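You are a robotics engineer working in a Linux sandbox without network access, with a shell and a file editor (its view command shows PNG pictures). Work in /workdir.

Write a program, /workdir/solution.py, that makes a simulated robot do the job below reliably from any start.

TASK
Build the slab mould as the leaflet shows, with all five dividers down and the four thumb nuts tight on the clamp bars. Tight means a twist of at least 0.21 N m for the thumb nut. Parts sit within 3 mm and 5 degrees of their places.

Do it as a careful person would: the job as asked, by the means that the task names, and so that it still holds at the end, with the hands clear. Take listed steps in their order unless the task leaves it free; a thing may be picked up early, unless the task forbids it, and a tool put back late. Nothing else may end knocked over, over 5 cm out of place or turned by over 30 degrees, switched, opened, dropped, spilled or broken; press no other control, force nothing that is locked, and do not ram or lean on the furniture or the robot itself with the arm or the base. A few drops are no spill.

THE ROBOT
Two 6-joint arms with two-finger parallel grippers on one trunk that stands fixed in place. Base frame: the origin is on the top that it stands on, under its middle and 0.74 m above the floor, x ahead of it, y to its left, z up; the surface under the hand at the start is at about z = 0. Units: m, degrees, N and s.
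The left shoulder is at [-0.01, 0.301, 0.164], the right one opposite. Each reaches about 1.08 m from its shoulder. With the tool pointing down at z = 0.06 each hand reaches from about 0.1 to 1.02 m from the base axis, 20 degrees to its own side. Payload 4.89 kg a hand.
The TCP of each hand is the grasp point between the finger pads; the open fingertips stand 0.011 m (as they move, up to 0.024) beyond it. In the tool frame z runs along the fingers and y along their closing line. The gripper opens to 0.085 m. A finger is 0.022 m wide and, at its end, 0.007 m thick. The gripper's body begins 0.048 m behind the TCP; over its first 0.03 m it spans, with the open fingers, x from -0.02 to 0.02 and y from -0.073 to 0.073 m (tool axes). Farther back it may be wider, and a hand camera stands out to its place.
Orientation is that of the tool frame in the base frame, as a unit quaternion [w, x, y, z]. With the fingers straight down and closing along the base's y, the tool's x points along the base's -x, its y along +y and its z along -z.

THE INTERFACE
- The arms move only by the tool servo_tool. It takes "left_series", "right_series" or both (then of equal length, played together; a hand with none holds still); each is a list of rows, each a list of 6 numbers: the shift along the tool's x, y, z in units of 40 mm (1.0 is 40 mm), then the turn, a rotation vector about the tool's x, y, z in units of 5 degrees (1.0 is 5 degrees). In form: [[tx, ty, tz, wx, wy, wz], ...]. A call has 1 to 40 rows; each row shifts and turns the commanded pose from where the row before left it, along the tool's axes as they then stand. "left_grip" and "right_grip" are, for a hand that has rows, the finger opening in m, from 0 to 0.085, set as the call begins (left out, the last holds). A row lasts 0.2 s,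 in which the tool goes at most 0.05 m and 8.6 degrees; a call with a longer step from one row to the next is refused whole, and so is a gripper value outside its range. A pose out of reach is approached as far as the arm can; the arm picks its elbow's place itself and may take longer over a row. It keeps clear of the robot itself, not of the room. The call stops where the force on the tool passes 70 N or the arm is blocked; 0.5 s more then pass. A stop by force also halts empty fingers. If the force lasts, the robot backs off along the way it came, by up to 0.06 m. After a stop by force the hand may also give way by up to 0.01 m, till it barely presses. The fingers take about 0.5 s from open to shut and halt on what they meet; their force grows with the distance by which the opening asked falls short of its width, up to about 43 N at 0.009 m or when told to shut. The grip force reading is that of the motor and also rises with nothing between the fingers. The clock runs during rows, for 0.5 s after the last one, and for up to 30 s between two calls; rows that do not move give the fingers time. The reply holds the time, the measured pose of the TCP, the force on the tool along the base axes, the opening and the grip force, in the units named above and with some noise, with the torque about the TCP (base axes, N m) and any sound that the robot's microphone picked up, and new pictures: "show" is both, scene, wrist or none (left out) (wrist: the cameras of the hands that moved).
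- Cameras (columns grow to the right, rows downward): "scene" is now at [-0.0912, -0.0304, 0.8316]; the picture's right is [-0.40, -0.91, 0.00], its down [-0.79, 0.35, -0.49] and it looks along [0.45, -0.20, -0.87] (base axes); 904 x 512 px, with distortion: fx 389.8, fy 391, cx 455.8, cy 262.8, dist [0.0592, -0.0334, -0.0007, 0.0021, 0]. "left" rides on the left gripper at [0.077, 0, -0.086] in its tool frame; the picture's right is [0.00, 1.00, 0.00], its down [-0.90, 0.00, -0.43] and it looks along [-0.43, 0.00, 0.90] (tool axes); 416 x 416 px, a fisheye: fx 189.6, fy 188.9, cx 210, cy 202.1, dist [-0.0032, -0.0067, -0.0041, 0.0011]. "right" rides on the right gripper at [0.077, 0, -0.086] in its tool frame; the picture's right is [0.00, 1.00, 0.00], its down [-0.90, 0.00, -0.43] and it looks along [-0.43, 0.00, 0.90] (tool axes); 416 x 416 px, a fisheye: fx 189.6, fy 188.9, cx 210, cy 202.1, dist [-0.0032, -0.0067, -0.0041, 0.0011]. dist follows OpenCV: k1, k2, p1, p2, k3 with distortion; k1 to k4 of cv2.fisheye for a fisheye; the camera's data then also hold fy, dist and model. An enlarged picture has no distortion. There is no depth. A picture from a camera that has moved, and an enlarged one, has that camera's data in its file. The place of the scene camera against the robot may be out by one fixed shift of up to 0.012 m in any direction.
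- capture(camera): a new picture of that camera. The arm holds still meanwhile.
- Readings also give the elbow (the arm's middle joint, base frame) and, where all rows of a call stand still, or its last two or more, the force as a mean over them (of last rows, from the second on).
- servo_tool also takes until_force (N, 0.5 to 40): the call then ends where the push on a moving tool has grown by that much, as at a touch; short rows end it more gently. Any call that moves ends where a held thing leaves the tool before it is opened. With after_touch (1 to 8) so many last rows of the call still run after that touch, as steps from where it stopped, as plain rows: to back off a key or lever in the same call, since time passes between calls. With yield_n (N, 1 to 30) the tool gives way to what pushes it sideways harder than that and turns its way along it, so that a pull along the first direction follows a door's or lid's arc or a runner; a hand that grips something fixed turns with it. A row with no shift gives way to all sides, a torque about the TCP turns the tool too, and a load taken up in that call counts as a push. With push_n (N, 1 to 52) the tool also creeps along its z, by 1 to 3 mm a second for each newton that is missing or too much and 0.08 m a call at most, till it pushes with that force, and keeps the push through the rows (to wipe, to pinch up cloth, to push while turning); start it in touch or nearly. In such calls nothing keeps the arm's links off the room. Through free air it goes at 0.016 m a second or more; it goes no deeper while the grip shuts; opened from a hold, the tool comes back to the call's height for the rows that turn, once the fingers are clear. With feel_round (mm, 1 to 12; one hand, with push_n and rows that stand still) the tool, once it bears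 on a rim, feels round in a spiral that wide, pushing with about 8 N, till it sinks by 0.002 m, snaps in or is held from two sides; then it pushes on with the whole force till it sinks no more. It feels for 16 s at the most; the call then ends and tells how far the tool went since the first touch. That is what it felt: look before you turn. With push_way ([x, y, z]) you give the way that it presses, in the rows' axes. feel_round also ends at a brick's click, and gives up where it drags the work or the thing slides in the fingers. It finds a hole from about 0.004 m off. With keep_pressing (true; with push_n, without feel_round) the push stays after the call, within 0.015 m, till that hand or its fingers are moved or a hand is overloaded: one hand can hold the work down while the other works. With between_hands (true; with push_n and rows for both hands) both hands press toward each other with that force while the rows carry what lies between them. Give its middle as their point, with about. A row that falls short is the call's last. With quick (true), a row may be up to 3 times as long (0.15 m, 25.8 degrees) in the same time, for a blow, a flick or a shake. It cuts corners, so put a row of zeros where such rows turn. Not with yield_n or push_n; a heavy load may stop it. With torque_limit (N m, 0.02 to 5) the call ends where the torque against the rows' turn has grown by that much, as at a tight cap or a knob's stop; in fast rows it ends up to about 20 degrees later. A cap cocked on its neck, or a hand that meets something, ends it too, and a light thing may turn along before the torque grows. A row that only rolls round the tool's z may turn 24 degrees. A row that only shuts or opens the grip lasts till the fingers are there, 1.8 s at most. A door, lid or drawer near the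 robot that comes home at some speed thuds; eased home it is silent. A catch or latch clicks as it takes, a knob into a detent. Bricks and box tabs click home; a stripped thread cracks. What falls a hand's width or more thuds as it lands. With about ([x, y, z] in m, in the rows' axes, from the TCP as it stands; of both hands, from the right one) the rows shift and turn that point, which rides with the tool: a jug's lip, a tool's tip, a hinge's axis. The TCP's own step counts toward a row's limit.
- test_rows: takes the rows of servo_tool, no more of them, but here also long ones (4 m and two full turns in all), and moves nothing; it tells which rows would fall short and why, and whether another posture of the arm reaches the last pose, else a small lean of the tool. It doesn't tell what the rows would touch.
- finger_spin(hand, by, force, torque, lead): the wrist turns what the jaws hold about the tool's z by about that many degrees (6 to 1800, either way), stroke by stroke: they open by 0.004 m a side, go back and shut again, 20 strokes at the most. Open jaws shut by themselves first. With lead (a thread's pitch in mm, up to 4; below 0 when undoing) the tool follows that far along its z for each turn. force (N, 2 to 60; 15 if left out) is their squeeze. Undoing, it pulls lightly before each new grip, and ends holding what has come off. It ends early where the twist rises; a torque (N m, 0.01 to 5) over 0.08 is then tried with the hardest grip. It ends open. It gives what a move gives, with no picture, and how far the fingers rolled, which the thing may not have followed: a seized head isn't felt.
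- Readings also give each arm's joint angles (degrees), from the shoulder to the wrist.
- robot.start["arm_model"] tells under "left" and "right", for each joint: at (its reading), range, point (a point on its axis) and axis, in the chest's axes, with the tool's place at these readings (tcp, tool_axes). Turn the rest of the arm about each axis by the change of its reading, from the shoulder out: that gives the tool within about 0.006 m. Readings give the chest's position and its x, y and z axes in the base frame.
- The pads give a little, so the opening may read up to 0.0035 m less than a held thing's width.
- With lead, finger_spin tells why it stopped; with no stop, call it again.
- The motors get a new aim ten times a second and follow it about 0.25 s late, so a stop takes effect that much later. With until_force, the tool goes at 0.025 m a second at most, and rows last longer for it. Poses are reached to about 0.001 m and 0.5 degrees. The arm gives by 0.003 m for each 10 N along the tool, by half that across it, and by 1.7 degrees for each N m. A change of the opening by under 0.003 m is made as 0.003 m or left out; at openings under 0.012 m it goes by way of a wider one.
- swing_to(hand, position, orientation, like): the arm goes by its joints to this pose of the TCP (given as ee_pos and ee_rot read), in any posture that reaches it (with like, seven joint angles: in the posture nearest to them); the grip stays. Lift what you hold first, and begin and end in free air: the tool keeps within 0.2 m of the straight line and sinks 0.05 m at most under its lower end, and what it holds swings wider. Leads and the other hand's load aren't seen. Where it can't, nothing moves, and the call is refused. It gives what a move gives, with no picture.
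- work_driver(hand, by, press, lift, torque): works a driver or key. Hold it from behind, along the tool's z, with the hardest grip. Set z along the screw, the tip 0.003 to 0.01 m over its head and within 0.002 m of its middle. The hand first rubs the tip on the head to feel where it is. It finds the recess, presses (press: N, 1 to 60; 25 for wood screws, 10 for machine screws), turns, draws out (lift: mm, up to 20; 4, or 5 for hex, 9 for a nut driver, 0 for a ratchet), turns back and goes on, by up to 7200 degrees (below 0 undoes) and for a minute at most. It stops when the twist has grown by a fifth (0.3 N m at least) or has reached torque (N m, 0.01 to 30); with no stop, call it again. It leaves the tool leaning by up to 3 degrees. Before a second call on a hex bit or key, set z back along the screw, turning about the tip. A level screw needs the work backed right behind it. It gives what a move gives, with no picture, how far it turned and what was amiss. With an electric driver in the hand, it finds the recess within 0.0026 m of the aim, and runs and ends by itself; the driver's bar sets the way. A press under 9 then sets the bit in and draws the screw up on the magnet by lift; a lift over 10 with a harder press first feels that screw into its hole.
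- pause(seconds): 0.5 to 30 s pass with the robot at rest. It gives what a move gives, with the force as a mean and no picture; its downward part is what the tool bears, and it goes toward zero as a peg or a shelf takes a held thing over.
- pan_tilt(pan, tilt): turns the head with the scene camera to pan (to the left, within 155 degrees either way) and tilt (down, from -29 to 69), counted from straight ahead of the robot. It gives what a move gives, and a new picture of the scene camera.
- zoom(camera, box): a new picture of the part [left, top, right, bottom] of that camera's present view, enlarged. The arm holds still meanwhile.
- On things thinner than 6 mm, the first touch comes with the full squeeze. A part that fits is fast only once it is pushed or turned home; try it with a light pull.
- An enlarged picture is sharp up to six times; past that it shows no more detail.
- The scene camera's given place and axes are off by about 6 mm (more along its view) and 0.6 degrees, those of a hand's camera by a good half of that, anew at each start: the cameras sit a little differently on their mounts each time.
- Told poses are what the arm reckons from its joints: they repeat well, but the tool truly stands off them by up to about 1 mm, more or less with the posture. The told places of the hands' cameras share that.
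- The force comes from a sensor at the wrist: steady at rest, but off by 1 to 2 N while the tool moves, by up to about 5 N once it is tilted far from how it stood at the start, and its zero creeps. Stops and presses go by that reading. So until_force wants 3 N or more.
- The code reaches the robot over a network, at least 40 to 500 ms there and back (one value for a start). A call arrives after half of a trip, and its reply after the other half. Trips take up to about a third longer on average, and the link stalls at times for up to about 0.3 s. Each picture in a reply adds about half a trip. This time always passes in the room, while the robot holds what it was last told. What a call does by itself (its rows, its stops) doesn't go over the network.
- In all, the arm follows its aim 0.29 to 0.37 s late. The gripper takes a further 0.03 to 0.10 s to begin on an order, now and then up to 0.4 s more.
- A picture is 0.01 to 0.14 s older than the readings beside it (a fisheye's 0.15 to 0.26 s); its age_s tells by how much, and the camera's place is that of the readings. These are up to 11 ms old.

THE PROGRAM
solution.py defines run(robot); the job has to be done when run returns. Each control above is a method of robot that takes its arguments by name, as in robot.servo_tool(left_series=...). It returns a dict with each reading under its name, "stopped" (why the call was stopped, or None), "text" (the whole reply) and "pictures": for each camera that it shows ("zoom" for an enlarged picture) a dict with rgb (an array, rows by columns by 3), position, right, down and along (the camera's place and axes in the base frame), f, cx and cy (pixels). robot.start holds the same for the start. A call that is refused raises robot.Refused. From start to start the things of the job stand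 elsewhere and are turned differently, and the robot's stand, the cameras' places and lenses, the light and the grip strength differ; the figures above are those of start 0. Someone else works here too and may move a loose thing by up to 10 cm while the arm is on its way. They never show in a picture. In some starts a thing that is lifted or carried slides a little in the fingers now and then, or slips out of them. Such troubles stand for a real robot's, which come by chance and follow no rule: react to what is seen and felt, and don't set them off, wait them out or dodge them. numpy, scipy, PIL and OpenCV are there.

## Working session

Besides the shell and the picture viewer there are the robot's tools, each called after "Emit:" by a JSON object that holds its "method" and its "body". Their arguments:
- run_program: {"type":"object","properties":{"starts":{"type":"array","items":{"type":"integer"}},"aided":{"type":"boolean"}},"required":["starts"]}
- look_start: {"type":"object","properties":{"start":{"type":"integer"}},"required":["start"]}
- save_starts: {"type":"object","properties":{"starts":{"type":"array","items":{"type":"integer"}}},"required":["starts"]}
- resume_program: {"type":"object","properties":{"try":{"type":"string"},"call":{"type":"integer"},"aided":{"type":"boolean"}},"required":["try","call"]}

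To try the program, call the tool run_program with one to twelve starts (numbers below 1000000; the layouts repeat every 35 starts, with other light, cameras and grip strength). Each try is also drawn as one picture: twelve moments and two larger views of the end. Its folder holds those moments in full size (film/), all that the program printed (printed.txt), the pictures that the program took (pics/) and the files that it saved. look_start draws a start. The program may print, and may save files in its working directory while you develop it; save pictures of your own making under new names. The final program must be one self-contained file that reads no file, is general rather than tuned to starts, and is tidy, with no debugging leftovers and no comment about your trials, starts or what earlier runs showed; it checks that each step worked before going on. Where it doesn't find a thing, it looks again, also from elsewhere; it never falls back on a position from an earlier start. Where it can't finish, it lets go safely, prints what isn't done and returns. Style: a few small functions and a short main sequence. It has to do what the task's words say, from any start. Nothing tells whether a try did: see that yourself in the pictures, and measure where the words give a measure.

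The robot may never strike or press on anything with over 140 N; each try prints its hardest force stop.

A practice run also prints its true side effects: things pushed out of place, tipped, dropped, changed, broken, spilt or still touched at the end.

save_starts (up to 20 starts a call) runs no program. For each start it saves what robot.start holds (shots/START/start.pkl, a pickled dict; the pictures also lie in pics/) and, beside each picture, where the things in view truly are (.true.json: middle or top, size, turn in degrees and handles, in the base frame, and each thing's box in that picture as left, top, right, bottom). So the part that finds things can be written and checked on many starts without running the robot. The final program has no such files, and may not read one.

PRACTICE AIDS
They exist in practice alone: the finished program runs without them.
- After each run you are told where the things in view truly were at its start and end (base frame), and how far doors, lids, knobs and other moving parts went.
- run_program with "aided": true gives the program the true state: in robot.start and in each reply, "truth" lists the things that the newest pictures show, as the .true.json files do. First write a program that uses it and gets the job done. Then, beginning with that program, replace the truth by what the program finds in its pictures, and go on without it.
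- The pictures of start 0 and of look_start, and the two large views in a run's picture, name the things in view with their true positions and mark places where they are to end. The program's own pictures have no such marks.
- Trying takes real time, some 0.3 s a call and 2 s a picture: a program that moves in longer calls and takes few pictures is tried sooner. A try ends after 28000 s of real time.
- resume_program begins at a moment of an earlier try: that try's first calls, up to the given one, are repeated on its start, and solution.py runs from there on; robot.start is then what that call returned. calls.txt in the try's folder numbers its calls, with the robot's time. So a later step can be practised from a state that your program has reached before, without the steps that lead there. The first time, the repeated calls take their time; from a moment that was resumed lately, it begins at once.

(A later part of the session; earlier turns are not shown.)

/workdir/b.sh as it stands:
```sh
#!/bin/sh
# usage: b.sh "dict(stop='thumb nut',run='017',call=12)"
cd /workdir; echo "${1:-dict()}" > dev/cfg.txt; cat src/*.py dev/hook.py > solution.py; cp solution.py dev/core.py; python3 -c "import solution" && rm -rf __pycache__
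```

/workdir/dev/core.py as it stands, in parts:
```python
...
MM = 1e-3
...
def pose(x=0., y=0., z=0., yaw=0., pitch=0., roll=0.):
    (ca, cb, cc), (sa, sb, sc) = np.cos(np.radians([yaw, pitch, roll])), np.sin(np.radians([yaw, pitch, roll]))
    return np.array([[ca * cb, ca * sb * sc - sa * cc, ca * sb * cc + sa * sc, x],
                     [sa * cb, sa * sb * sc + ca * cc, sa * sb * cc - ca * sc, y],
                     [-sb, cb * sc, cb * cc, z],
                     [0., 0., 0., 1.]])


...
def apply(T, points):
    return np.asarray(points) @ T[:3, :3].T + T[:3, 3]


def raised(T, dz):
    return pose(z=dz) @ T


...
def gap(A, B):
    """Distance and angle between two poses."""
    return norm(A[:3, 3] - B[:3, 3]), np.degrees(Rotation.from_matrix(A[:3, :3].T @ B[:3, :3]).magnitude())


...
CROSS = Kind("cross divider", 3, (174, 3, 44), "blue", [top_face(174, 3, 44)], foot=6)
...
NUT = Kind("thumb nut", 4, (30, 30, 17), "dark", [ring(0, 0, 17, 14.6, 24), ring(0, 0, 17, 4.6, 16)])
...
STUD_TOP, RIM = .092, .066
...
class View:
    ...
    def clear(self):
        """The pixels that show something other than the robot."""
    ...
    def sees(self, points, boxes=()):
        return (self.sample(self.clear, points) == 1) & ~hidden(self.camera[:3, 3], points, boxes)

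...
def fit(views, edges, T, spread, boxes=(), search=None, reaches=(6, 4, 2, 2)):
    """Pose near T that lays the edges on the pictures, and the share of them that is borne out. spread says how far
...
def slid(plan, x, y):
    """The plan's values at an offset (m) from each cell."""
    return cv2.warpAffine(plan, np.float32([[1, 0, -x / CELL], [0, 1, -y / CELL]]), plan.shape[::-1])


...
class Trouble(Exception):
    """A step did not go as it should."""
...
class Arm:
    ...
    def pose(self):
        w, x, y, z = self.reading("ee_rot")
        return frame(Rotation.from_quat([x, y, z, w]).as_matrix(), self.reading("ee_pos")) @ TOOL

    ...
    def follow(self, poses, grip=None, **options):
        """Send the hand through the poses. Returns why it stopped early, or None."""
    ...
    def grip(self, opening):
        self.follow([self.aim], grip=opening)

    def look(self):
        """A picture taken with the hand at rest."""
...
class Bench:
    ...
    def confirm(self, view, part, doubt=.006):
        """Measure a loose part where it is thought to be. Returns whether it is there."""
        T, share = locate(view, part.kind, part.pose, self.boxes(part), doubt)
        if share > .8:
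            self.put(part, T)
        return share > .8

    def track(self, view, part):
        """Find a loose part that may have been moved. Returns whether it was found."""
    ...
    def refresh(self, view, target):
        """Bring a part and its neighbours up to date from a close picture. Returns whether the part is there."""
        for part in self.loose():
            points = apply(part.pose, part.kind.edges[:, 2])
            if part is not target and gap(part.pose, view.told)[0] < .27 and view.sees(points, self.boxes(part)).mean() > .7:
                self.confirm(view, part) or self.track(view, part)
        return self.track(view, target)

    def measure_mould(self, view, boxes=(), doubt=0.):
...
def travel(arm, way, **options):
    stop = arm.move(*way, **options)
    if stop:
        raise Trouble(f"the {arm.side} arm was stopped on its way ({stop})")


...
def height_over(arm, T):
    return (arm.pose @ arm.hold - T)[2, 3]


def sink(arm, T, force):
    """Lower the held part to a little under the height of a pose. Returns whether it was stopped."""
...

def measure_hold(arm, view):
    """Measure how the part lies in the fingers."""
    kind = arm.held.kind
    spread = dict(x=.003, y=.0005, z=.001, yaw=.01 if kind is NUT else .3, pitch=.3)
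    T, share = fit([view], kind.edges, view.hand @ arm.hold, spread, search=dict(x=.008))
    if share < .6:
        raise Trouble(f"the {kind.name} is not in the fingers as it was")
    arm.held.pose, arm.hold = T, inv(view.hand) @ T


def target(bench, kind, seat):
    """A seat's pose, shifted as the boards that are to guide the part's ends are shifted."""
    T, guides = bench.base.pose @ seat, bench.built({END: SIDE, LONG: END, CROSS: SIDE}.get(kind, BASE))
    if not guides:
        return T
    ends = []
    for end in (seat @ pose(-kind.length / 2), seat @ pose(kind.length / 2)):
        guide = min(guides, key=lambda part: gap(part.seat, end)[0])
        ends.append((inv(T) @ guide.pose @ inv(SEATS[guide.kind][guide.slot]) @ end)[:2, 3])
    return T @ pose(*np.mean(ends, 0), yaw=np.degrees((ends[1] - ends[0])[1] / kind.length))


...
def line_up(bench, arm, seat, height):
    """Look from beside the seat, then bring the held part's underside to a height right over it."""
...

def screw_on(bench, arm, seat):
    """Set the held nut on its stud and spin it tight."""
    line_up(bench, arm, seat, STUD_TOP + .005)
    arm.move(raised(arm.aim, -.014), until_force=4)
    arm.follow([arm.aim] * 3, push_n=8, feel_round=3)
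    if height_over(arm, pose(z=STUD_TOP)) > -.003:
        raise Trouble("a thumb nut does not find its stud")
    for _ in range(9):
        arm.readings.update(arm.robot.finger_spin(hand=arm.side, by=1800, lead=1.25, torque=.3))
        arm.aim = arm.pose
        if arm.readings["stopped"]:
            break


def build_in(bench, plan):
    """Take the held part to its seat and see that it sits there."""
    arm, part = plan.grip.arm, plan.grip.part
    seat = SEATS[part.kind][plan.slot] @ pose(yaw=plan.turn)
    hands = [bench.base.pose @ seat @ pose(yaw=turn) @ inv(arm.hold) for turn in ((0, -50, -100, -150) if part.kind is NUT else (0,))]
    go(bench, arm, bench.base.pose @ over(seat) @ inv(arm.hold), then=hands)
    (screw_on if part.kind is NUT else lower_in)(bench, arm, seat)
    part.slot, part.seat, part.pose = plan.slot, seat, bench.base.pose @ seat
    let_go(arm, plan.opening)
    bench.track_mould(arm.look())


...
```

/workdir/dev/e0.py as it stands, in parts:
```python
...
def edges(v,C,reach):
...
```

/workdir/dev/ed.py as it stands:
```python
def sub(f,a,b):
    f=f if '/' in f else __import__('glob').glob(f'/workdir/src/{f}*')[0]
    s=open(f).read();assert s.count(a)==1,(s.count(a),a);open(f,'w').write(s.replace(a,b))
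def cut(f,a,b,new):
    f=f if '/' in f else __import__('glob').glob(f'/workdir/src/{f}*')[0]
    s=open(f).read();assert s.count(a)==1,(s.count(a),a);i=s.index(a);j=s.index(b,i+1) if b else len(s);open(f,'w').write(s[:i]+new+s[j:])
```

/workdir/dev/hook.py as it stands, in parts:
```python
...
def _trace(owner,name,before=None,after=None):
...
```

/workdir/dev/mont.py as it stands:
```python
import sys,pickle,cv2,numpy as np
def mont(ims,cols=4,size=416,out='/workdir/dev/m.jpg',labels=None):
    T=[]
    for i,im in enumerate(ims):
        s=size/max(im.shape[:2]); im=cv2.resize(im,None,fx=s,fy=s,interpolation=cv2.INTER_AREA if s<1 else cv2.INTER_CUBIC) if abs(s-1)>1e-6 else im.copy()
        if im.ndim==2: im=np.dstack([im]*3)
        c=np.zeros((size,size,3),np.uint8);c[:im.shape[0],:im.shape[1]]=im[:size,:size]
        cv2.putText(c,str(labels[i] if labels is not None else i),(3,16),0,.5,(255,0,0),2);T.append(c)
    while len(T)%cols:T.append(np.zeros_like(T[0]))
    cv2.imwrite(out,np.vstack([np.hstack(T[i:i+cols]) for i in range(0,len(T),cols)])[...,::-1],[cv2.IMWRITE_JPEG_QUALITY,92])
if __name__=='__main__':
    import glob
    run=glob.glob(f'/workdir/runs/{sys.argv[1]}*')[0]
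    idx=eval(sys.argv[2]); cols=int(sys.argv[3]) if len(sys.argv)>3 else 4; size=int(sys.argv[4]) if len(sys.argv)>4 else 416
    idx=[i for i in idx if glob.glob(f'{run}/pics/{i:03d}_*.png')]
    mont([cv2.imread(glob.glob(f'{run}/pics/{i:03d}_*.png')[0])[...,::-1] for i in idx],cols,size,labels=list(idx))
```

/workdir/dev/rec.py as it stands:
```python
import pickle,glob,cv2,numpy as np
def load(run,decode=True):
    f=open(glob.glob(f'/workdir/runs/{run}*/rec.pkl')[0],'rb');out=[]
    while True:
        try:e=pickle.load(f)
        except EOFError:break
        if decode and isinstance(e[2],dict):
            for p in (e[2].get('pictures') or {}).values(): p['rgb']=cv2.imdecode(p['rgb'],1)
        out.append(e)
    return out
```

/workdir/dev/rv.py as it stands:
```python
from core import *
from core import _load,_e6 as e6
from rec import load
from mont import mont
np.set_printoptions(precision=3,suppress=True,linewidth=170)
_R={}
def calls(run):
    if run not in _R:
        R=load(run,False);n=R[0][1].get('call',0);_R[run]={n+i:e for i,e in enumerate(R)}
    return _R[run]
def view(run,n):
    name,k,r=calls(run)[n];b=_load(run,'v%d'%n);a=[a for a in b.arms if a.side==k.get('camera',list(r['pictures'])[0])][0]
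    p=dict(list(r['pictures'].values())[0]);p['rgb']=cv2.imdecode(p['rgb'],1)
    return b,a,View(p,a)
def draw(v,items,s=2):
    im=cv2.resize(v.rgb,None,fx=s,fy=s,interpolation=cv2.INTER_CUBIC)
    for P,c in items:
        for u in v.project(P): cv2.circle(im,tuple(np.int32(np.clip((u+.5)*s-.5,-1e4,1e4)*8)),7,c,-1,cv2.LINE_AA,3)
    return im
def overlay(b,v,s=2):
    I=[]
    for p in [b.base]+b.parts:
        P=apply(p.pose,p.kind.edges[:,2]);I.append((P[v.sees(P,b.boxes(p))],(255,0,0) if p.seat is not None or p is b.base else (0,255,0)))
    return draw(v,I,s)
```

View /workdir/dev/m.jpg

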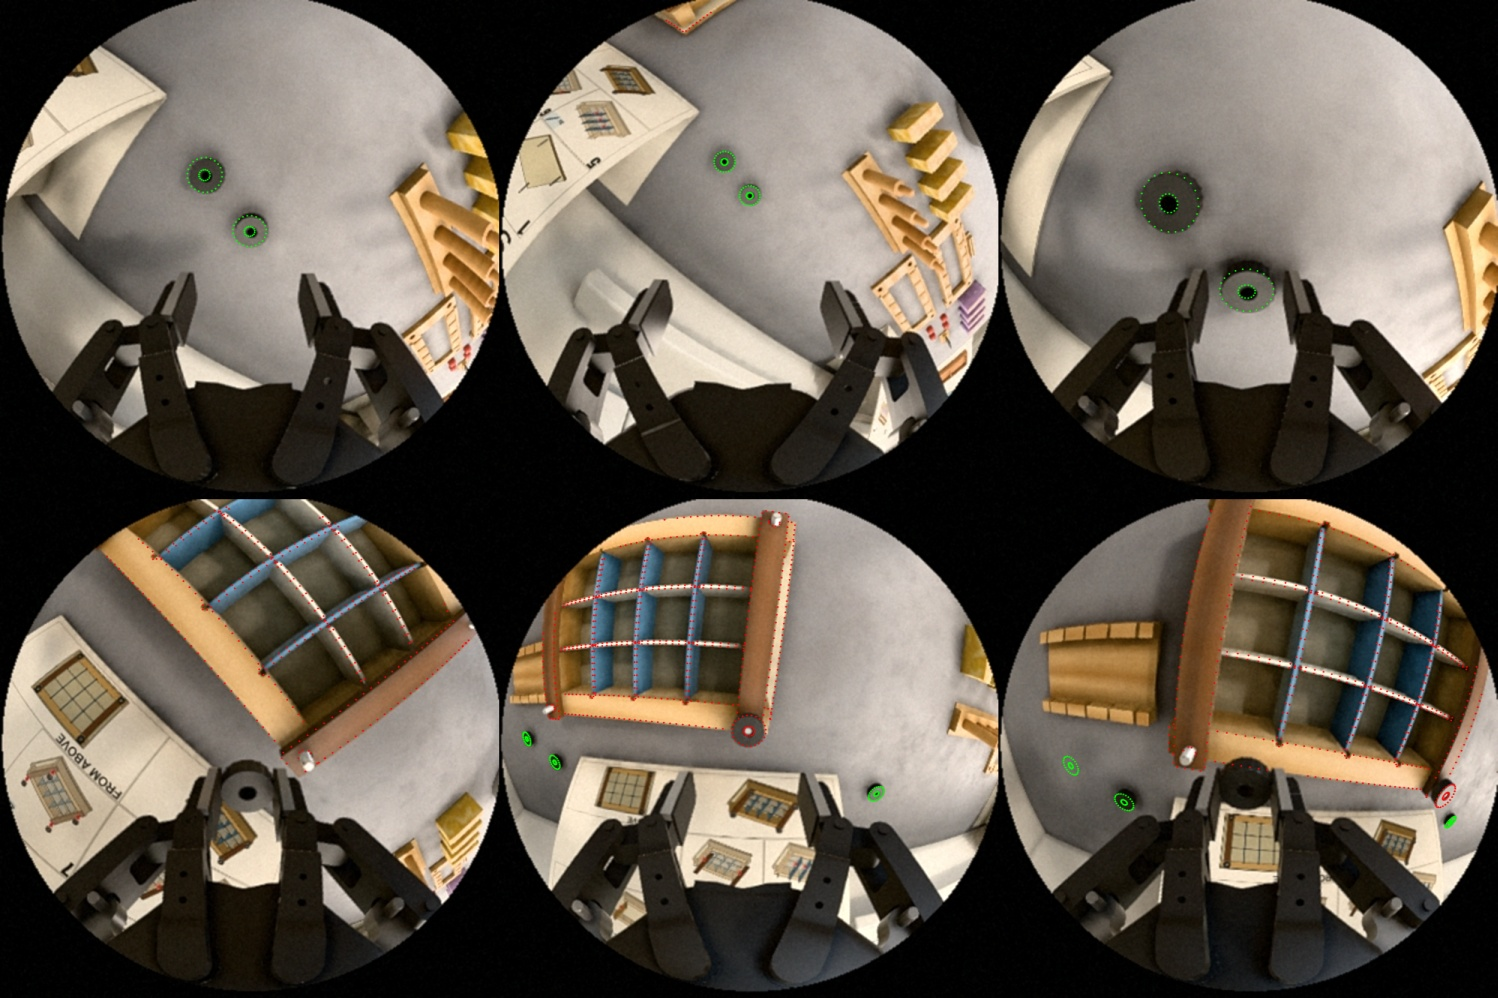

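```bash
cd /workdir/dev && cat > e1.py <<'EOF'
from ed import *
sub('35',"        return self.track(view, target)\n","        return self.track(view, target) or target.kind is NUT and self.confirm(view, target)\n")
cut('50',"def measure_hold(arm, view):","def target(",'''def measure_hold(arm, view):
    """Measure how the part lies in the fingers: along them always, in height and lean where it has clearly slid."""
    kind, before = arm.held.kind, view.hand @ arm.hold
    across = dict(x=.004, y=.0005, yaw=.01 if kind is NUT else .3)
    T, share = fit([view], kind.edges, before, across, search=dict(x=.012))
    if kind is not NUT:
        S, better = fit([view], kind.edges, before, dict(across, z=.004, pitch=3), search=dict(x=.015, z=.01, pitch=10))
        if better > share - .02 and abs(apply(S, kind.edges[:, 2]) - apply(T, kind.edges[:, 2]))[:, 2].max() > .0025:
            T, share = S, better
    if share < .6:
        raise Trouble(f"the {kind.name} is not in the fingers as it was")
    arm.held.pose, arm.hold = T, inv(view.hand) @ T


''')
cut('50',"def screw_on(bench, arm, seat):","def build_in(",'''def screw_on(bench, arm, seat):
    """Set the held nut on its stud and spin it tight."""
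    top = pose(z=STUD_TOP)
    line_up(bench, arm, seat, STUD_TOP + .005)
    sink(arm, raised(top, -.005), 4)
    for search in ({}, dict(feel_round=3)):
        arm.follow([arm.aim] * 5, push_n=8, **search)
        if height_over(arm, top) < -.003:
            break
    else:
        raise Trouble("a thumb nut does not find its stud")
    arm.grip(NUT.width + .008)
    arm.look()
    travel(arm, [raised(arm.aim, .003)])
    for _ in range(9):
        arm.readings.update(arm.robot.finger_spin(hand=arm.side, by=1800, lead=1.25, torque=.3))
        arm.aim = arm.pose
        if arm.readings["stopped"]:
            break


''')
EOF
python3 e1.py; cd ..; ./b.sh; cd dev; cat > h0.py <<'EOF'
from rv import *
import sys,time
# in-hand fits, free against fixed
for run in sys.argv[1:]:
  for n,(name,k,r) in calls(run).items():
    if 'show' in k and not isinstance(r,str):
        b,a,v=view(run,n)
        if a.held and a.held.kind is not NUT and (v.hand@a.hold)[2,3]>.068:
            kind=a.held.kind;before=v.hand@a.hold;ac=dict(x=.004,y=.0005,yaw=.3);t=time.time()
            T,s=fit([v],kind.edges,before,ac,search=dict(x=.012));S,s2=fit([v],kind.edges,before,dict(ac,z=.004,pitch=3),search=dict(x=.015,z=.01,pitch=10))
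            print(run,n,kind.name[:5],e6(inv(v.hand)@T),'%.2f'%s,e6(inv(T)@S),'%.2f'%s2,'%.1f'%(time.time()-t))
EOF
python3 h0.py 021; for s in 9 17 20 26; do echo == $s; cut -c1-200 mv$s.txt | awk '!x[$0]++' | tail -n 7; done
```

```text
021 73 side  [1.2 0.6 -52.8 | 179.8 0.0 0.0] 1.00 [-0.3 0.0 0.9 | -0.0 0.5 0.0] 1.00 0.0
021 75 side  [1.3 0.7 -52.5 | 179.8 0.1 0.0] 0.98 [-0.2 0.0 0.6 | -0.0 0.4 -0.0] 0.98 0.0
021 92 end b [-0.5 0.7 -53.6 | -0.1 0.0 0.0] 0.91 [0.8 -0.0 1.9 | -0.1 -0.9 -0.0] 1.00 0.0
021 94 end b [-0.3 0.8 -52.3 | -0.0 -0.1 -0.0] 1.00 [0.8 -0.0 0.6 | -0.0 -1.1 0.0] 1.00 0.0
021 96 end b [-0.2 0.8 -52.0 | 0.0 -0.2 -0.0] 1.00 [0.7 -0.0 0.3 | -0.0 -1.0 0.0] 1.00 0.0
021 114 end b [-19.1 0.3 -59.7 | 0.0 -12.0 -0.0] 0.93 [-3.9 -0.2 -3.2 | -0.1 2.2 0.0] 0.88 0.0
021 116 end b [-20.6 0.4 -58.8 | 0.0 -12.1 -0.0] 0.93 [0.7 0.1 1.2 | 0.0 -1.1 0.0] 0.95 0.0
021 133 long  [1.8 0.2 -47.8 | -0.1 0.0 0.0] 0.91 [-4.1 -0.1 -2.8 | 0.1 -2.8 0.0] 0.91 0.0
021 135 long  [1.3 0.3 -47.0 | -0.1 0.2 0.0] 0.91 [-0.8 0.0 -0.0 | -0.0 0.9 0.0] 0.97 0.0
021 152 long  [1.7 0.4 -47.2 | -0.0 0.0 0.0] 0.94 [-3.5 -0.2 -1.9 | 0.0 -3.5 0.0] 0.84 0.0
021 154 long  [1.1 0.3 -45.9 | -0.1 0.2 -0.0] 0.97 [-0.3 -0.0 -0.4 | -0.0 0.5 0.0] 0.97 0.0
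021 156 long  [1.1 0.2 -45.6 | -0.1 0.3 -0.0] 0.97 [-0.3 -0.0 -0.7 | -0.0 0.5 0.0] 0.97 0.0
021 173 cross [-5.6 0.5 -47.3 | -0.1 0.0 0.0] 0.91 [0.6 -0.1 2.2 | -0.0 -0.4 0.0] 0.91 0.0
021 175 cross [-0.9 0.3 -47.0 | -0.2 -0.0 0.0] 1.00 [-12.8 0.2 3.7 | 0.1 -0.3 0.0] 0.82 0.0
021 177 cross [-11.5 0.5 -46.9 | -0.0 0.0 0.0] 0.91 [1.2 0.2 4.3 | 0.0 -0.4 -0.0] 0.91 0.0
021 179 cross [-10.9 0.5 -46.7 | -0.0 0.1 0.0] 0.90 [1.3 0.1 3.9 | 0.0 -0.8 -0.0] 0.90 0.0
021 208 cross [-8.2 0.5 -47.2 | -0.0 0.0 0.0] 0.91 [0.8 0.1 3.8 | -0.0 -0.1 -0.0] 0.91 0.0
021 210 cross [-16.8 0.6 -46.8 | 0.0 -0.0 -0.0] 0.83 [1.5 0.1 4.8 | -0.1 0.1 0.0] 0.83 0.0
021 212 cross [-12.9 0.6 -46.6 | 0.0 0.0 0.0] 0.91 [1.3 0.1 4.7 | -0.0 -0.3 -0.0] 0.91 0.0
021 214 cross [-0.8 0.6 -46.3 | -0.0 0.1 0.0] 1.00 [-9.8 0.2 4.8 | 0.1 -0.5 0.0] 0.91 0.0
021 231 cross [-7.0 0.5 -46.9 | -0.0 0.0 -0.0] 0.90 [0.8 0.1 4.1 | -0.0 0.1 -0.0] 0.90 0.0
021 233 cross [-15.8 0.6 -46.5 | 0.0 -0.0 -0.0] 0.82 [1.4 0.2 4.8 | 0.0 0.1 0.0] 0.82 0.0
021 235 cross [-12.8 0.6 -46.2 | 0.0 0.1 0.0] 0.82 [1.6 0.2 5.5 | 0.0 -0.4 0.0] 0.86 0.0
021 237 cross [0.4 0.6 -45.8 | 0.0 0.1 0.0] 1.00 [-10.4 0.2 5.0 | 0.1 -0.6 -0.0] 0.90 0.0
021 254 clamp [0.1 0.4 -27.4 | -0.1 0.0 -0.0] 0.96 [0.3 -0.0 0.2 | -0.0 0.7 0.0] 0.92 0.0
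021 256 clamp [0.4 0.0 -26.7 | -0.2 0.1 -0.0] 0.92 [0.2 -0.0 2.3 | -0.0 -1.3 0.0] 0.96 0.0
== 9
plan 0.6 slot1 turn0 grip 0.3 right clamp bar[320.0 -820.0 0.0 | -4.0 0.0 0.0] hand[0.0 0.0 27.5 | 0.0 0.0 0.0] o38
plan 0.5 slot3 turn60 grip 0.2 right thumb nut[564.0 -592.0 0.0 | 164.0 0.0 0.0] hand[0.0 0.0 29.0 | 135.0 0.0 0.0] o44
plan 0.5 slot1 turn100 grip 0.1 right thumb nut[544.0 1.0 0.0 | 72.0 0.0 0.0] hand[0.0 0.0 29.0 | -45.0 0.0 0.0] o44
plan 0.5 slot0 turn20 grip 0.1 left thumb nut[547.0 87.0 0.0 | -126.0 0.0 0.0] hand[0.0 0.0 29.0 | 105.0 0.0 0.0] o44
  ! no grip on a thumb nut
BACK(no grip on a thumb nut)
9 BAD14 cpu70 rows851
== 17
plan 1.9 slot1 turn180 grip 1.7 right clamp bar[381.0 -518.0 0.0 | 165.0 0.0 0.0] hand[56.0 0.0 27.5 | 180.0 0.0 0.0] o38
plan 0.5 slot3 turn120 grip 0.1 right thumb nut[474.0 -400.0 0.0 | -27.0 0.0 0.0] hand[0.0 0.0 29.0 | 15.0 0.0 0.0] o44
plan 0.5 slot0 turn160 grip 0.1 right thumb nut[486.0 85.0 0.0 | 154.0 0.0 0.0] hand[0.0 0.0 29.0 | -120.0 0.0 0.0] o44
plan 0.5 slot1 turn60 grip 0.1 left thumb nut[612.0 252.0 0.0 | -147.0 0.0 0.0] hand[0.0 0.0 29.0 | 150.0 0.0 0.0] o44
SETr0.8 nut grip 0.8 right thumb nut[633.0 -304.0 0.0 | -145.0 0.0 0.0] hand[2.5 2.5 30.4 | -135.0 -12.0 0.0] o44 [520.0 -340.0 0.0 | -10.0 0.0 0.0]
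SETr0.1 nut grip 0.1 right thumb nut[520.0 -340.0 0.0 | -10.0 0.0 0.0] hand[0.0 0.0 29.0 | 0.0 0.0 0.0] o44 [520.0 -340.0 0.0 | -10.0 0.0 0.0]
17 BAD14 cpu64 rows980
== 20
plan 0.5 slot1 turn0 grip 0.3 left side board[222.0 -77.0 0.0 | -179.0 0.0 0.0] hand[0.0 0.0 53.0 | 180.0 0.0 0.0] o40
SLIDEl0.2 [0, 20] 15
SETr0.2 board grip 0.2 right side board[170.0 -151.0 0.0 | 6.0 0.0 0.0] hand[0.0 0.0 53.0 | 0.0 0.0 0.0] o40 [200.0 -100.0 0.0 | 6.0 0.0 0.0]
SLIDEl0.2 [-15, 20] 15
  ! no grip on a side board
BACK(no grip on a side board)
20 BAD1 cpu82 rows328
== 26
plan 0.6 slot1 turn0 grip 0.3 right clamp bar[276.0 -858.0 0.0 | -6.0 0.0 0.0] hand[0.0 0.0 27.5 | 0.0 0.0 0.0] o38
plan 1.7 slot0 turn0 grip 1.4 right clamp bar[297.0 -927.0 0.0 | -7.0 0.0 0.0] hand[-29.0 0.0 27.5 | 0.0 0.0 0.0] o38
plan 0.5 slot1 turn100 grip 0.1 right thumb nut[320.0 -220.0 0.0 | 5.0 0.0 0.0] hand[0.0 0.0 29.0 | 15.0 0.0 0.0] o44
plan 0.5 slot0 turn40 grip 0.1 left thumb nut[176.0 -88.0 0.0 | 94.0 0.0 0.0] hand[0.0 0.0 29.0 | -150.0 0.0 0.0] o44
plan 1.4 slot3 turn60 grip 0.9 right thumb nut[585.0 -806.0 0.0 | 78.0 0.0 0.0] hand[0.0 0.0 29.0 | -120.0 0.0 0.0] o44
BACK(the right arm has no free way)
26 BAD14 cpu99 rows867
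```

```bash
cd /workdir/dev; python3 -c "
from rv import *
ims=[]
for n in (133,135,173,177,210,92,254,73):
    b,a,v=view('021',n); T=v.hand@a.hold
    if a.held.kind is CROSS: T=v.hand@pose(0,.0005,-.047)
    P=apply(T,a.held.kind.edges[:,2]); ims.append(draw(v,[(P[v.sees(P)],(255,0,0))],3)[0:1050,420:840])
cv2.imwrite('m.jpg',cv2.resize(np.hstack(ims),None,fx=.55,fy=.55,interpolation=cv2.INTER_AREA)[...,::-1])
"
```

```text
(no output)
```

View /workdir/dev/m.jpg

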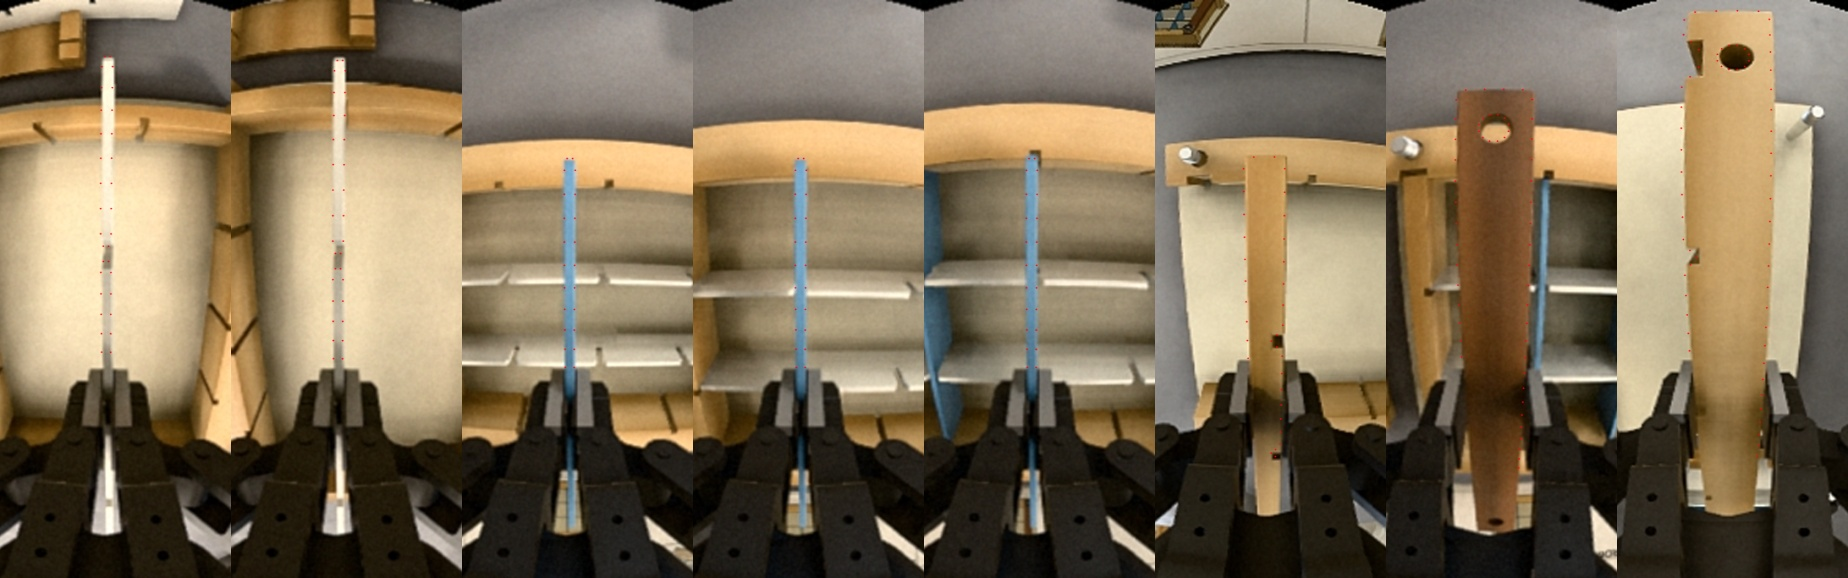

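```bash
cd /workdir/dev && cat > e1.py <<'EOF'
from ed import *
cut('50',"def measure_hold(arm, view):","def target(",'''def measure_hold(arm, view):
    """Measure how the part lies in the fingers: along them always, in height and lean where it has clearly slid."""
    kind = arm.held.kind
    crosswise = np.ptp(kind.edges[..., 1], axis=1) > np.ptp(kind.edges[..., 0], axis=1)
    edges = np.repeat(kind.edges, 1 + 2 * crosswise * (kind.width < .02), 0)
    spread = dict(x=.003, y=.0005, yaw=.01 if kind is NUT else .3)
    T, share = fit([view], edges, view.hand @ arm.hold, spread, reaches=(3, 2, 2))
    for free, search in (({}, dict(x=.02)), (dict(z=.004, pitch=3), dict(x=.015, z=.01, pitch=10))):
        S, better = fit([view], edges, T, {**spread, **free}, search=search)
        if better > share + .07:
            T, share = S, better
    if share < .6:
        raise Trouble(f"the {kind.name} is not in the fingers as it was")
    arm.held.pose, arm.hold = T, inv(view.hand) @ T


''')
EOF
python3 e1.py; cd ..; ./b.sh "dict(stop='thumb nut')"; cd dev; cat > h0.py <<'EOF'
from rv import *
import sys,time,core
S=[]
core._trace(core.__dict__,'fit',None,lambda r,*a:S.append(round(r[1],2)))
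for run in sys.argv[1:]:
  for n,(name,k,r) in calls(run).items():
    if 'show' in k and not isinstance(r,str):
        b,a,v=view(run,n)
        if a.held and (v.hand@a.hold)[2,3]>.068:
            S.clear();h=a.hold;measure_hold(a,v)
            print(run,n,a.held.kind.name[:5],e6(h),e6(a.hold),*S)
EOF
python3 h0.py 021
```

```text
021 73 side  [1.4 0.0 -52.8 | -180.0 0.0 0.0] [1.2 0.6 -52.8 | 179.8 0.0 0.0] 1.0 1.0 1.0
021 75 side  [1.3 0.6 -52.5 | 179.8 0.1 0.0] [1.3 0.7 -52.5 | 179.8 0.1 0.0] 0.98 0.98 0.98
021 92 end b [0.0 0.0 -53.6 | 0.0 0.0 0.0] [0.3 0.7 -51.6 | -0.0 -0.9 0.0] 0.84 0.84 1.0
021 94 end b [-0.3 0.7 -52.3 | -0.1 -0.1 0.0] [-0.3 0.8 -52.3 | -0.0 -0.1 -0.0] 0.98 1.0 1.0
021 96 end b [-0.2 0.8 -52.0 | -0.0 -0.2 -0.0] [-0.2 0.8 -52.0 | 0.0 -0.2 -0.0] 1.0 1.0 1.0
021 114 end b [-20.8 0.0 -60.0 | 0.0 -12.0 0.0] [-20.2 0.4 -57.4 | 0.1 -13.0 -0.0] 0.85 0.85 0.96
021 116 end b [-20.6 0.4 -58.8 | 0.0 -12.1 -0.0] [-20.6 0.4 -58.8 | 0.0 -12.1 -0.0] 0.94 0.94 0.96
021 133 long  [-0.5 0.0 -47.8 | 0.0 0.0 0.0] [0.1 0.2 -48.3 | -0.2 1.8 0.0] 0.86 0.86 0.98
021 135 long  [1.4 0.2 -47.0 | -0.1 0.2 0.0] [0.5 0.3 -47.0 | -0.1 1.0 0.0] 0.84 0.84 0.98
021 152 long  [0.0 0.0 -47.2 | 0.0 0.0 0.0] [1.1 0.5 -45.7 | -0.0 0.3 -0.0] 0.73 0.86 1.0
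021 154 long  [1.2 0.5 -45.9 | -0.0 0.2 -0.0] [1.1 0.3 -45.9 | -0.1 0.2 -0.0] 0.98 0.98 0.98
021 156 long  [1.1 0.3 -45.6 | -0.1 0.3 -0.0] [1.1 0.2 -45.6 | -0.1 0.3 -0.0] 0.98 0.98 0.98
021 173 cross [0.1 0.0 -47.3 | 0.0 0.0 0.0] [0.4 0.4 -47.3 | -0.2 0.0 0.0] 1.0 0.92 0.92
021 175 cross [-5.6 0.5 -47.0 | -0.1 -0.0 0.0] [-0.9 0.3 -47.0 | -0.2 -0.0 0.0] 0.88 1.0 0.85
021 177 cross [-0.9 0.3 -46.9 | -0.2 0.0 0.0] [-1.8 0.3 -46.9 | -0.2 0.0 0.0] 0.88 0.92 0.92
021 179 cross [0.4 0.5 -46.7 | -0.1 0.1 0.0] [0.4 0.5 -46.7 | -0.1 0.1 0.0] 1.0 0.92 0.92
021 208 cross [-1.0 0.0 -47.2 | 0.0 0.0 0.0] [-0.9 0.4 -47.2 | -0.1 0.0 0.0] 1.0 1.0 0.92
021 210 cross [-8.1 0.5 -46.8 | -0.1 -0.0 0.0] [-7.9 0.4 -46.8 | -0.2 -0.0 0.0] 0.93 0.86 0.86
021 212 cross [-2.5 0.5 -46.6 | -0.1 0.0 0.0] [-3.5 0.5 -46.6 | -0.1 0.0 -0.0] 0.88 0.92 0.92
021 214 cross [-0.8 0.6 -46.3 | -0.1 0.1 0.0] [-0.8 0.6 -46.3 | -0.0 0.1 0.0] 1.0 0.92 0.92
021 231 cross [0.1 0.0 -46.9 | 0.0 0.0 0.0] [0.4 0.4 -46.9 | -0.1 0.0 0.0] 1.0 0.92 0.92
021 233 cross [-6.9 0.5 -46.5 | -0.0 -0.0 -0.0] [-15.8 0.6 -46.5 | 0.1 -0.0 -0.0] 0.69 0.85 0.87
021 235 cross [-1.7 0.5 -46.2 | -0.0 0.1 0.0] [-1.7 0.6 -46.2 | 0.0 0.1 0.0] 0.88 0.85 0.88
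021 237 cross [0.5 0.6 -45.8 | -0.0 0.1 -0.0] [0.4 0.6 -45.8 | 0.0 0.1 0.0] 1.0 1.0 0.92
021 254 clamp [-0.0 0.0 -27.4 | 0.0 0.0 0.0] [0.1 0.3 -27.4 | -0.1 0.0 0.0] 0.92 0.96 0.94
021 256 clamp [0.4 0.4 -26.7 | -0.2 0.1 0.0] [0.4 0.0 -26.7 | -0.2 0.1 -0.0] 0.94 0.92 0.94
```

```bash
cd /workdir/dev && cat > e1.py <<'EOF'
from ed import *
cut('50',"    crosswise = np.ptp","    if share < .6:",'''    at_end = abs(kind.edges[..., 0]).min(1) > kind.length / 2 - .1 * MM
    edges = np.repeat(kind.edges, 1 + 2 * at_end * (kind.width < .02), 0)
    spread = dict(x=.003, y=.0005, yaw=.01 if kind is NUT else .3)
    T, share = fit([view], edges, view.hand @ arm.hold, spread, reaches=(3, 2, 2))
    for free, gain in (({}, .05), (dict(z=.004, pitch=3), .2)):
        if share < 1 - gain:
            S, better = max((fit([view], edges, T @ pose(x * MM), {**spread, **free}) for x in range(-18, 19, 4)),
                            key=lambda f: f[1] - 2 * gap(f[0], T)[0])
            if better > share + gain:
                T, share = S, better
''')
EOF
python3 e1.py; cd ..; ./b.sh "dict(stop='thumb nut')"; cd dev; python3 h0.py 021 023 | cut -c1-105
```

```text
021 73 side  [1.4 0.0 -52.8 | -180.0 0.0 0.0] [1.2 0.6 -52.8 | 179.8 0.0 0.0] 1.0
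021 75 side  [1.3 0.6 -52.5 | 179.8 0.1 0.0] [1.3 0.7 -52.5 | 179.8 0.1 0.0] 0.98
021 92 end b [0.0 0.0 -53.6 | 0.0 0.0 0.0] [-0.5 0.7 -53.6 | -0.1 0.0 0.0] 0.92 0.63 0.63 0.85 0.87 0.92 
021 94 end b [-0.3 0.7 -52.3 | -0.1 -0.1 0.0] [-0.3 0.8 -52.3 | -0.0 -0.1 -0.0] 1.0
021 96 end b [-0.2 0.8 -52.0 | -0.0 -0.2 -0.0] [-0.1 0.8 -52.0 | 0.0 -0.2 -0.0] 1.0
021 114 end b [-20.8 0.0 -60.0 | 0.0 -12.0 0.0] [-20.9 0.4 -60.0 | 0.0 -12.0 -0.0] 0.93 0.68 0.7 0.71 0.8
021 116 end b [-20.6 0.4 -58.8 | 0.0 -12.1 -0.0] [-20.6 0.4 -58.8 | 0.0 -12.1 -0.0] 0.93 0.7 0.65 0.67 0.
021 133 long  [-0.5 0.0 -47.8 | 0.0 0.0 0.0] [-0.1 0.2 -47.8 | -0.1 0.0 0.0] 0.89 0.77 0.8 0.8 0.87 0.89 
021 135 long  [1.4 0.2 -47.0 | -0.1 0.2 0.0] [0.3 0.3 -47.0 | -0.1 0.2 0.0] 0.92 0.81 0.8 0.95 0.92 0.92 
021 152 long  [0.0 0.0 -47.2 | 0.0 0.0 0.0] [-6.6 0.4 -47.2 | -0.1 0.0 0.0] 0.89 0.86 0.78 0.92 0.95 0.89
021 154 long  [1.2 0.5 -45.9 | -0.0 0.2 -0.0] [1.0 0.3 -45.9 | -0.1 0.2 -0.0] 0.97
021 156 long  [1.1 0.3 -45.6 | -0.1 0.3 -0.0] [1.1 0.2 -45.6 | -0.1 0.3 -0.0] 0.97
021 173 cross [0.1 0.0 -47.3 | 0.0 0.0 0.0] [0.4 0.4 -47.3 | -0.2 0.0 0.0] 1.0
021 175 cross [-5.6 0.5 -47.0 | -0.1 -0.0 0.0] [-0.9 0.3 -47.0 | -0.2 -0.0 0.0] 0.88 0.72 0.87 0.87 0.71 
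021 177 cross [-0.9 0.3 -46.9 | -0.2 0.0 0.0] [0.4 0.4 -46.9 | -0.1 0.0 0.0] 0.88 0.8 0.87 0.93 0.71 0.88
021 179 cross [0.4 0.5 -46.7 | -0.1 0.1 0.0] [0.4 0.5 -46.7 | -0.1 0.1 0.0] 1.0
021 208 cross [-1.0 0.0 -47.2 | 0.0 0.0 0.0] [-0.9 0.4 -47.2 | -0.1 0.0 0.0] 1.0
021 210 cross [-8.1 0.5 -46.8 | -0.1 -0.0 0.0] [-2.5 0.4 -46.8 | -0.2 -0.0 0.0] 0.93 0.72 0.81 0.87 0.87 
021 212 cross [-2.5 0.5 -46.6 | -0.1 0.0 0.0] [-0.8 0.6 -46.6 | -0.1 0.0 0.0] 0.88 0.88 0.87 0.93 0.71 0.
021 214 cross [-0.8 0.6 -46.3 | -0.1 0.1 0.0] [-0.8 0.6 -46.3 | -0.0 0.1 0.0] 1.0
021 231 cross [0.1 0.0 -46.9 | 0.0 0.0 0.0] [0.4 0.4 -46.9 | -0.1 0.0 0.0] 1.0
021 233 cross [-6.9 0.5 -46.5 | -0.0 -0.0 -0.0] [-1.6 0.6 -46.5 | 0.0 -0.0 -0.0] 0.69 0.72 0.8 0.87 0.75 
021 235 cross [-1.7 0.5 -46.2 | -0.0 0.1 0.0] [0.4 0.7 -46.2 | 0.0 0.1 0.0] 0.88 0.8 0.87 0.86 0.82 0.88 
021 237 cross [0.5 0.6 -45.8 | -0.0 0.1 -0.0] [0.4 0.6 -45.8 | 0.0 0.1 0.0] 1.0
021 254 clamp [-0.0 0.0 -27.4 | 0.0 0.0 0.0] [0.1 0.3 -27.4 | -0.1 0.0 0.0] 0.92 0.68 0.81 0.79 0.69 0.96
021 256 clamp [0.4 0.4 -26.7 | -0.2 0.1 0.0] [0.4 0.0 -26.7 | -0.2 0.1 -0.0] 0.94 0.66 0.59 0.73 0.74 0.9
023 288 clamp [-0.6 0.0 -27.7 | 0.0 0.0 0.0] [-0.4 0.4 -27.7 | 0.1 0.0 0.0] 0.96
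023 290 clamp [-0.2 0.5 -27.1 | 0.1 0.1 0.0] [-0.3 0.2 -27.1 | -0.0 0.1 -0.0] 0.92 0.64 0.6 0.73 0.65 0.9
023 292 clamp [-0.4 0.2 -27.6 | -0.0 0.1 -0.0] [-0.5 0.3 -27.6 | -0.0 0.1 -0.0] 0.96
023 294 clamp [-0.5 0.3 -27.7 | -0.0 0.1 -0.0] [-0.4 0.3 -27.7 | -0.0 0.1 -0.0] 0.98
023 314 thumb [1.3 0.0 -28.4 | 0.0 0.0 0.0] [1.7 0.8 -28.4 | 0.0 0.0 -0.0] 0.97
023 316 thumb [1.5 0.8 -28.1 | -0.0 -0.0 -0.0] [1.5 0.8 -28.1 | -0.0 -0.0 -0.0] 0.94 0.58 0.29 0.41 0.35 
023 336 thumb [-0.0 0.0 -29.0 | 0.0 0.0 0.0] [0.5 0.4 -29.0 | -0.0 0.0 -0.0] 0.91 0.51 0.47 0.57 0.55 0.9
023 338 thumb [1.5 0.4 -30.2 | -0.0 0.1 -0.0] [1.2 0.4 -30.2 | -0.0 0.1 0.0] 0.91 0.54 0.58 0.46 0.5 0.94
023 340 thumb [2.0 0.3 -30.9 | -0.0 0.2 -0.0] [2.0 0.3 -30.9 | -0.0 0.2 -0.0] 0.94 0.62 0.56 0.38 0.52 0.
023 360 thumb [1.3 0.0 -28.8 | 0.0 0.0 0.0] [1.8 0.3 -28.8 | 0.0 0.0 0.0] 1.0
023 362 thumb [1.9 0.3 -29.0 | 0.0 0.0 0.0] [1.9 0.3 -29.0 | 0.0 0.0 0.0] 1.0
023 383 thumb [0.1 0.0 -29.2 | 0.0 0.0 0.0] [0.2 0.8 -29.2 | -0.0 0.0 0.0] 0.97
023 385 thumb [0.6 0.8 -29.7 | 0.0 0.0 0.0] [0.6 0.9 -29.7 | 0.0 0.0 -0.0] 0.97
023 387 thumb [1.0 1.0 -30.2 | 0.0 0.1 -0.0] [1.0 0.9 -30.2 | 0.0 0.1 -0.0] 0.97
023 389 thumb [1.2 0.9 -30.5 | 0.0 0.1 -0.0] [1.3 1.0 -30.5 | 0.0 0.1 -0.0] 0.97
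```

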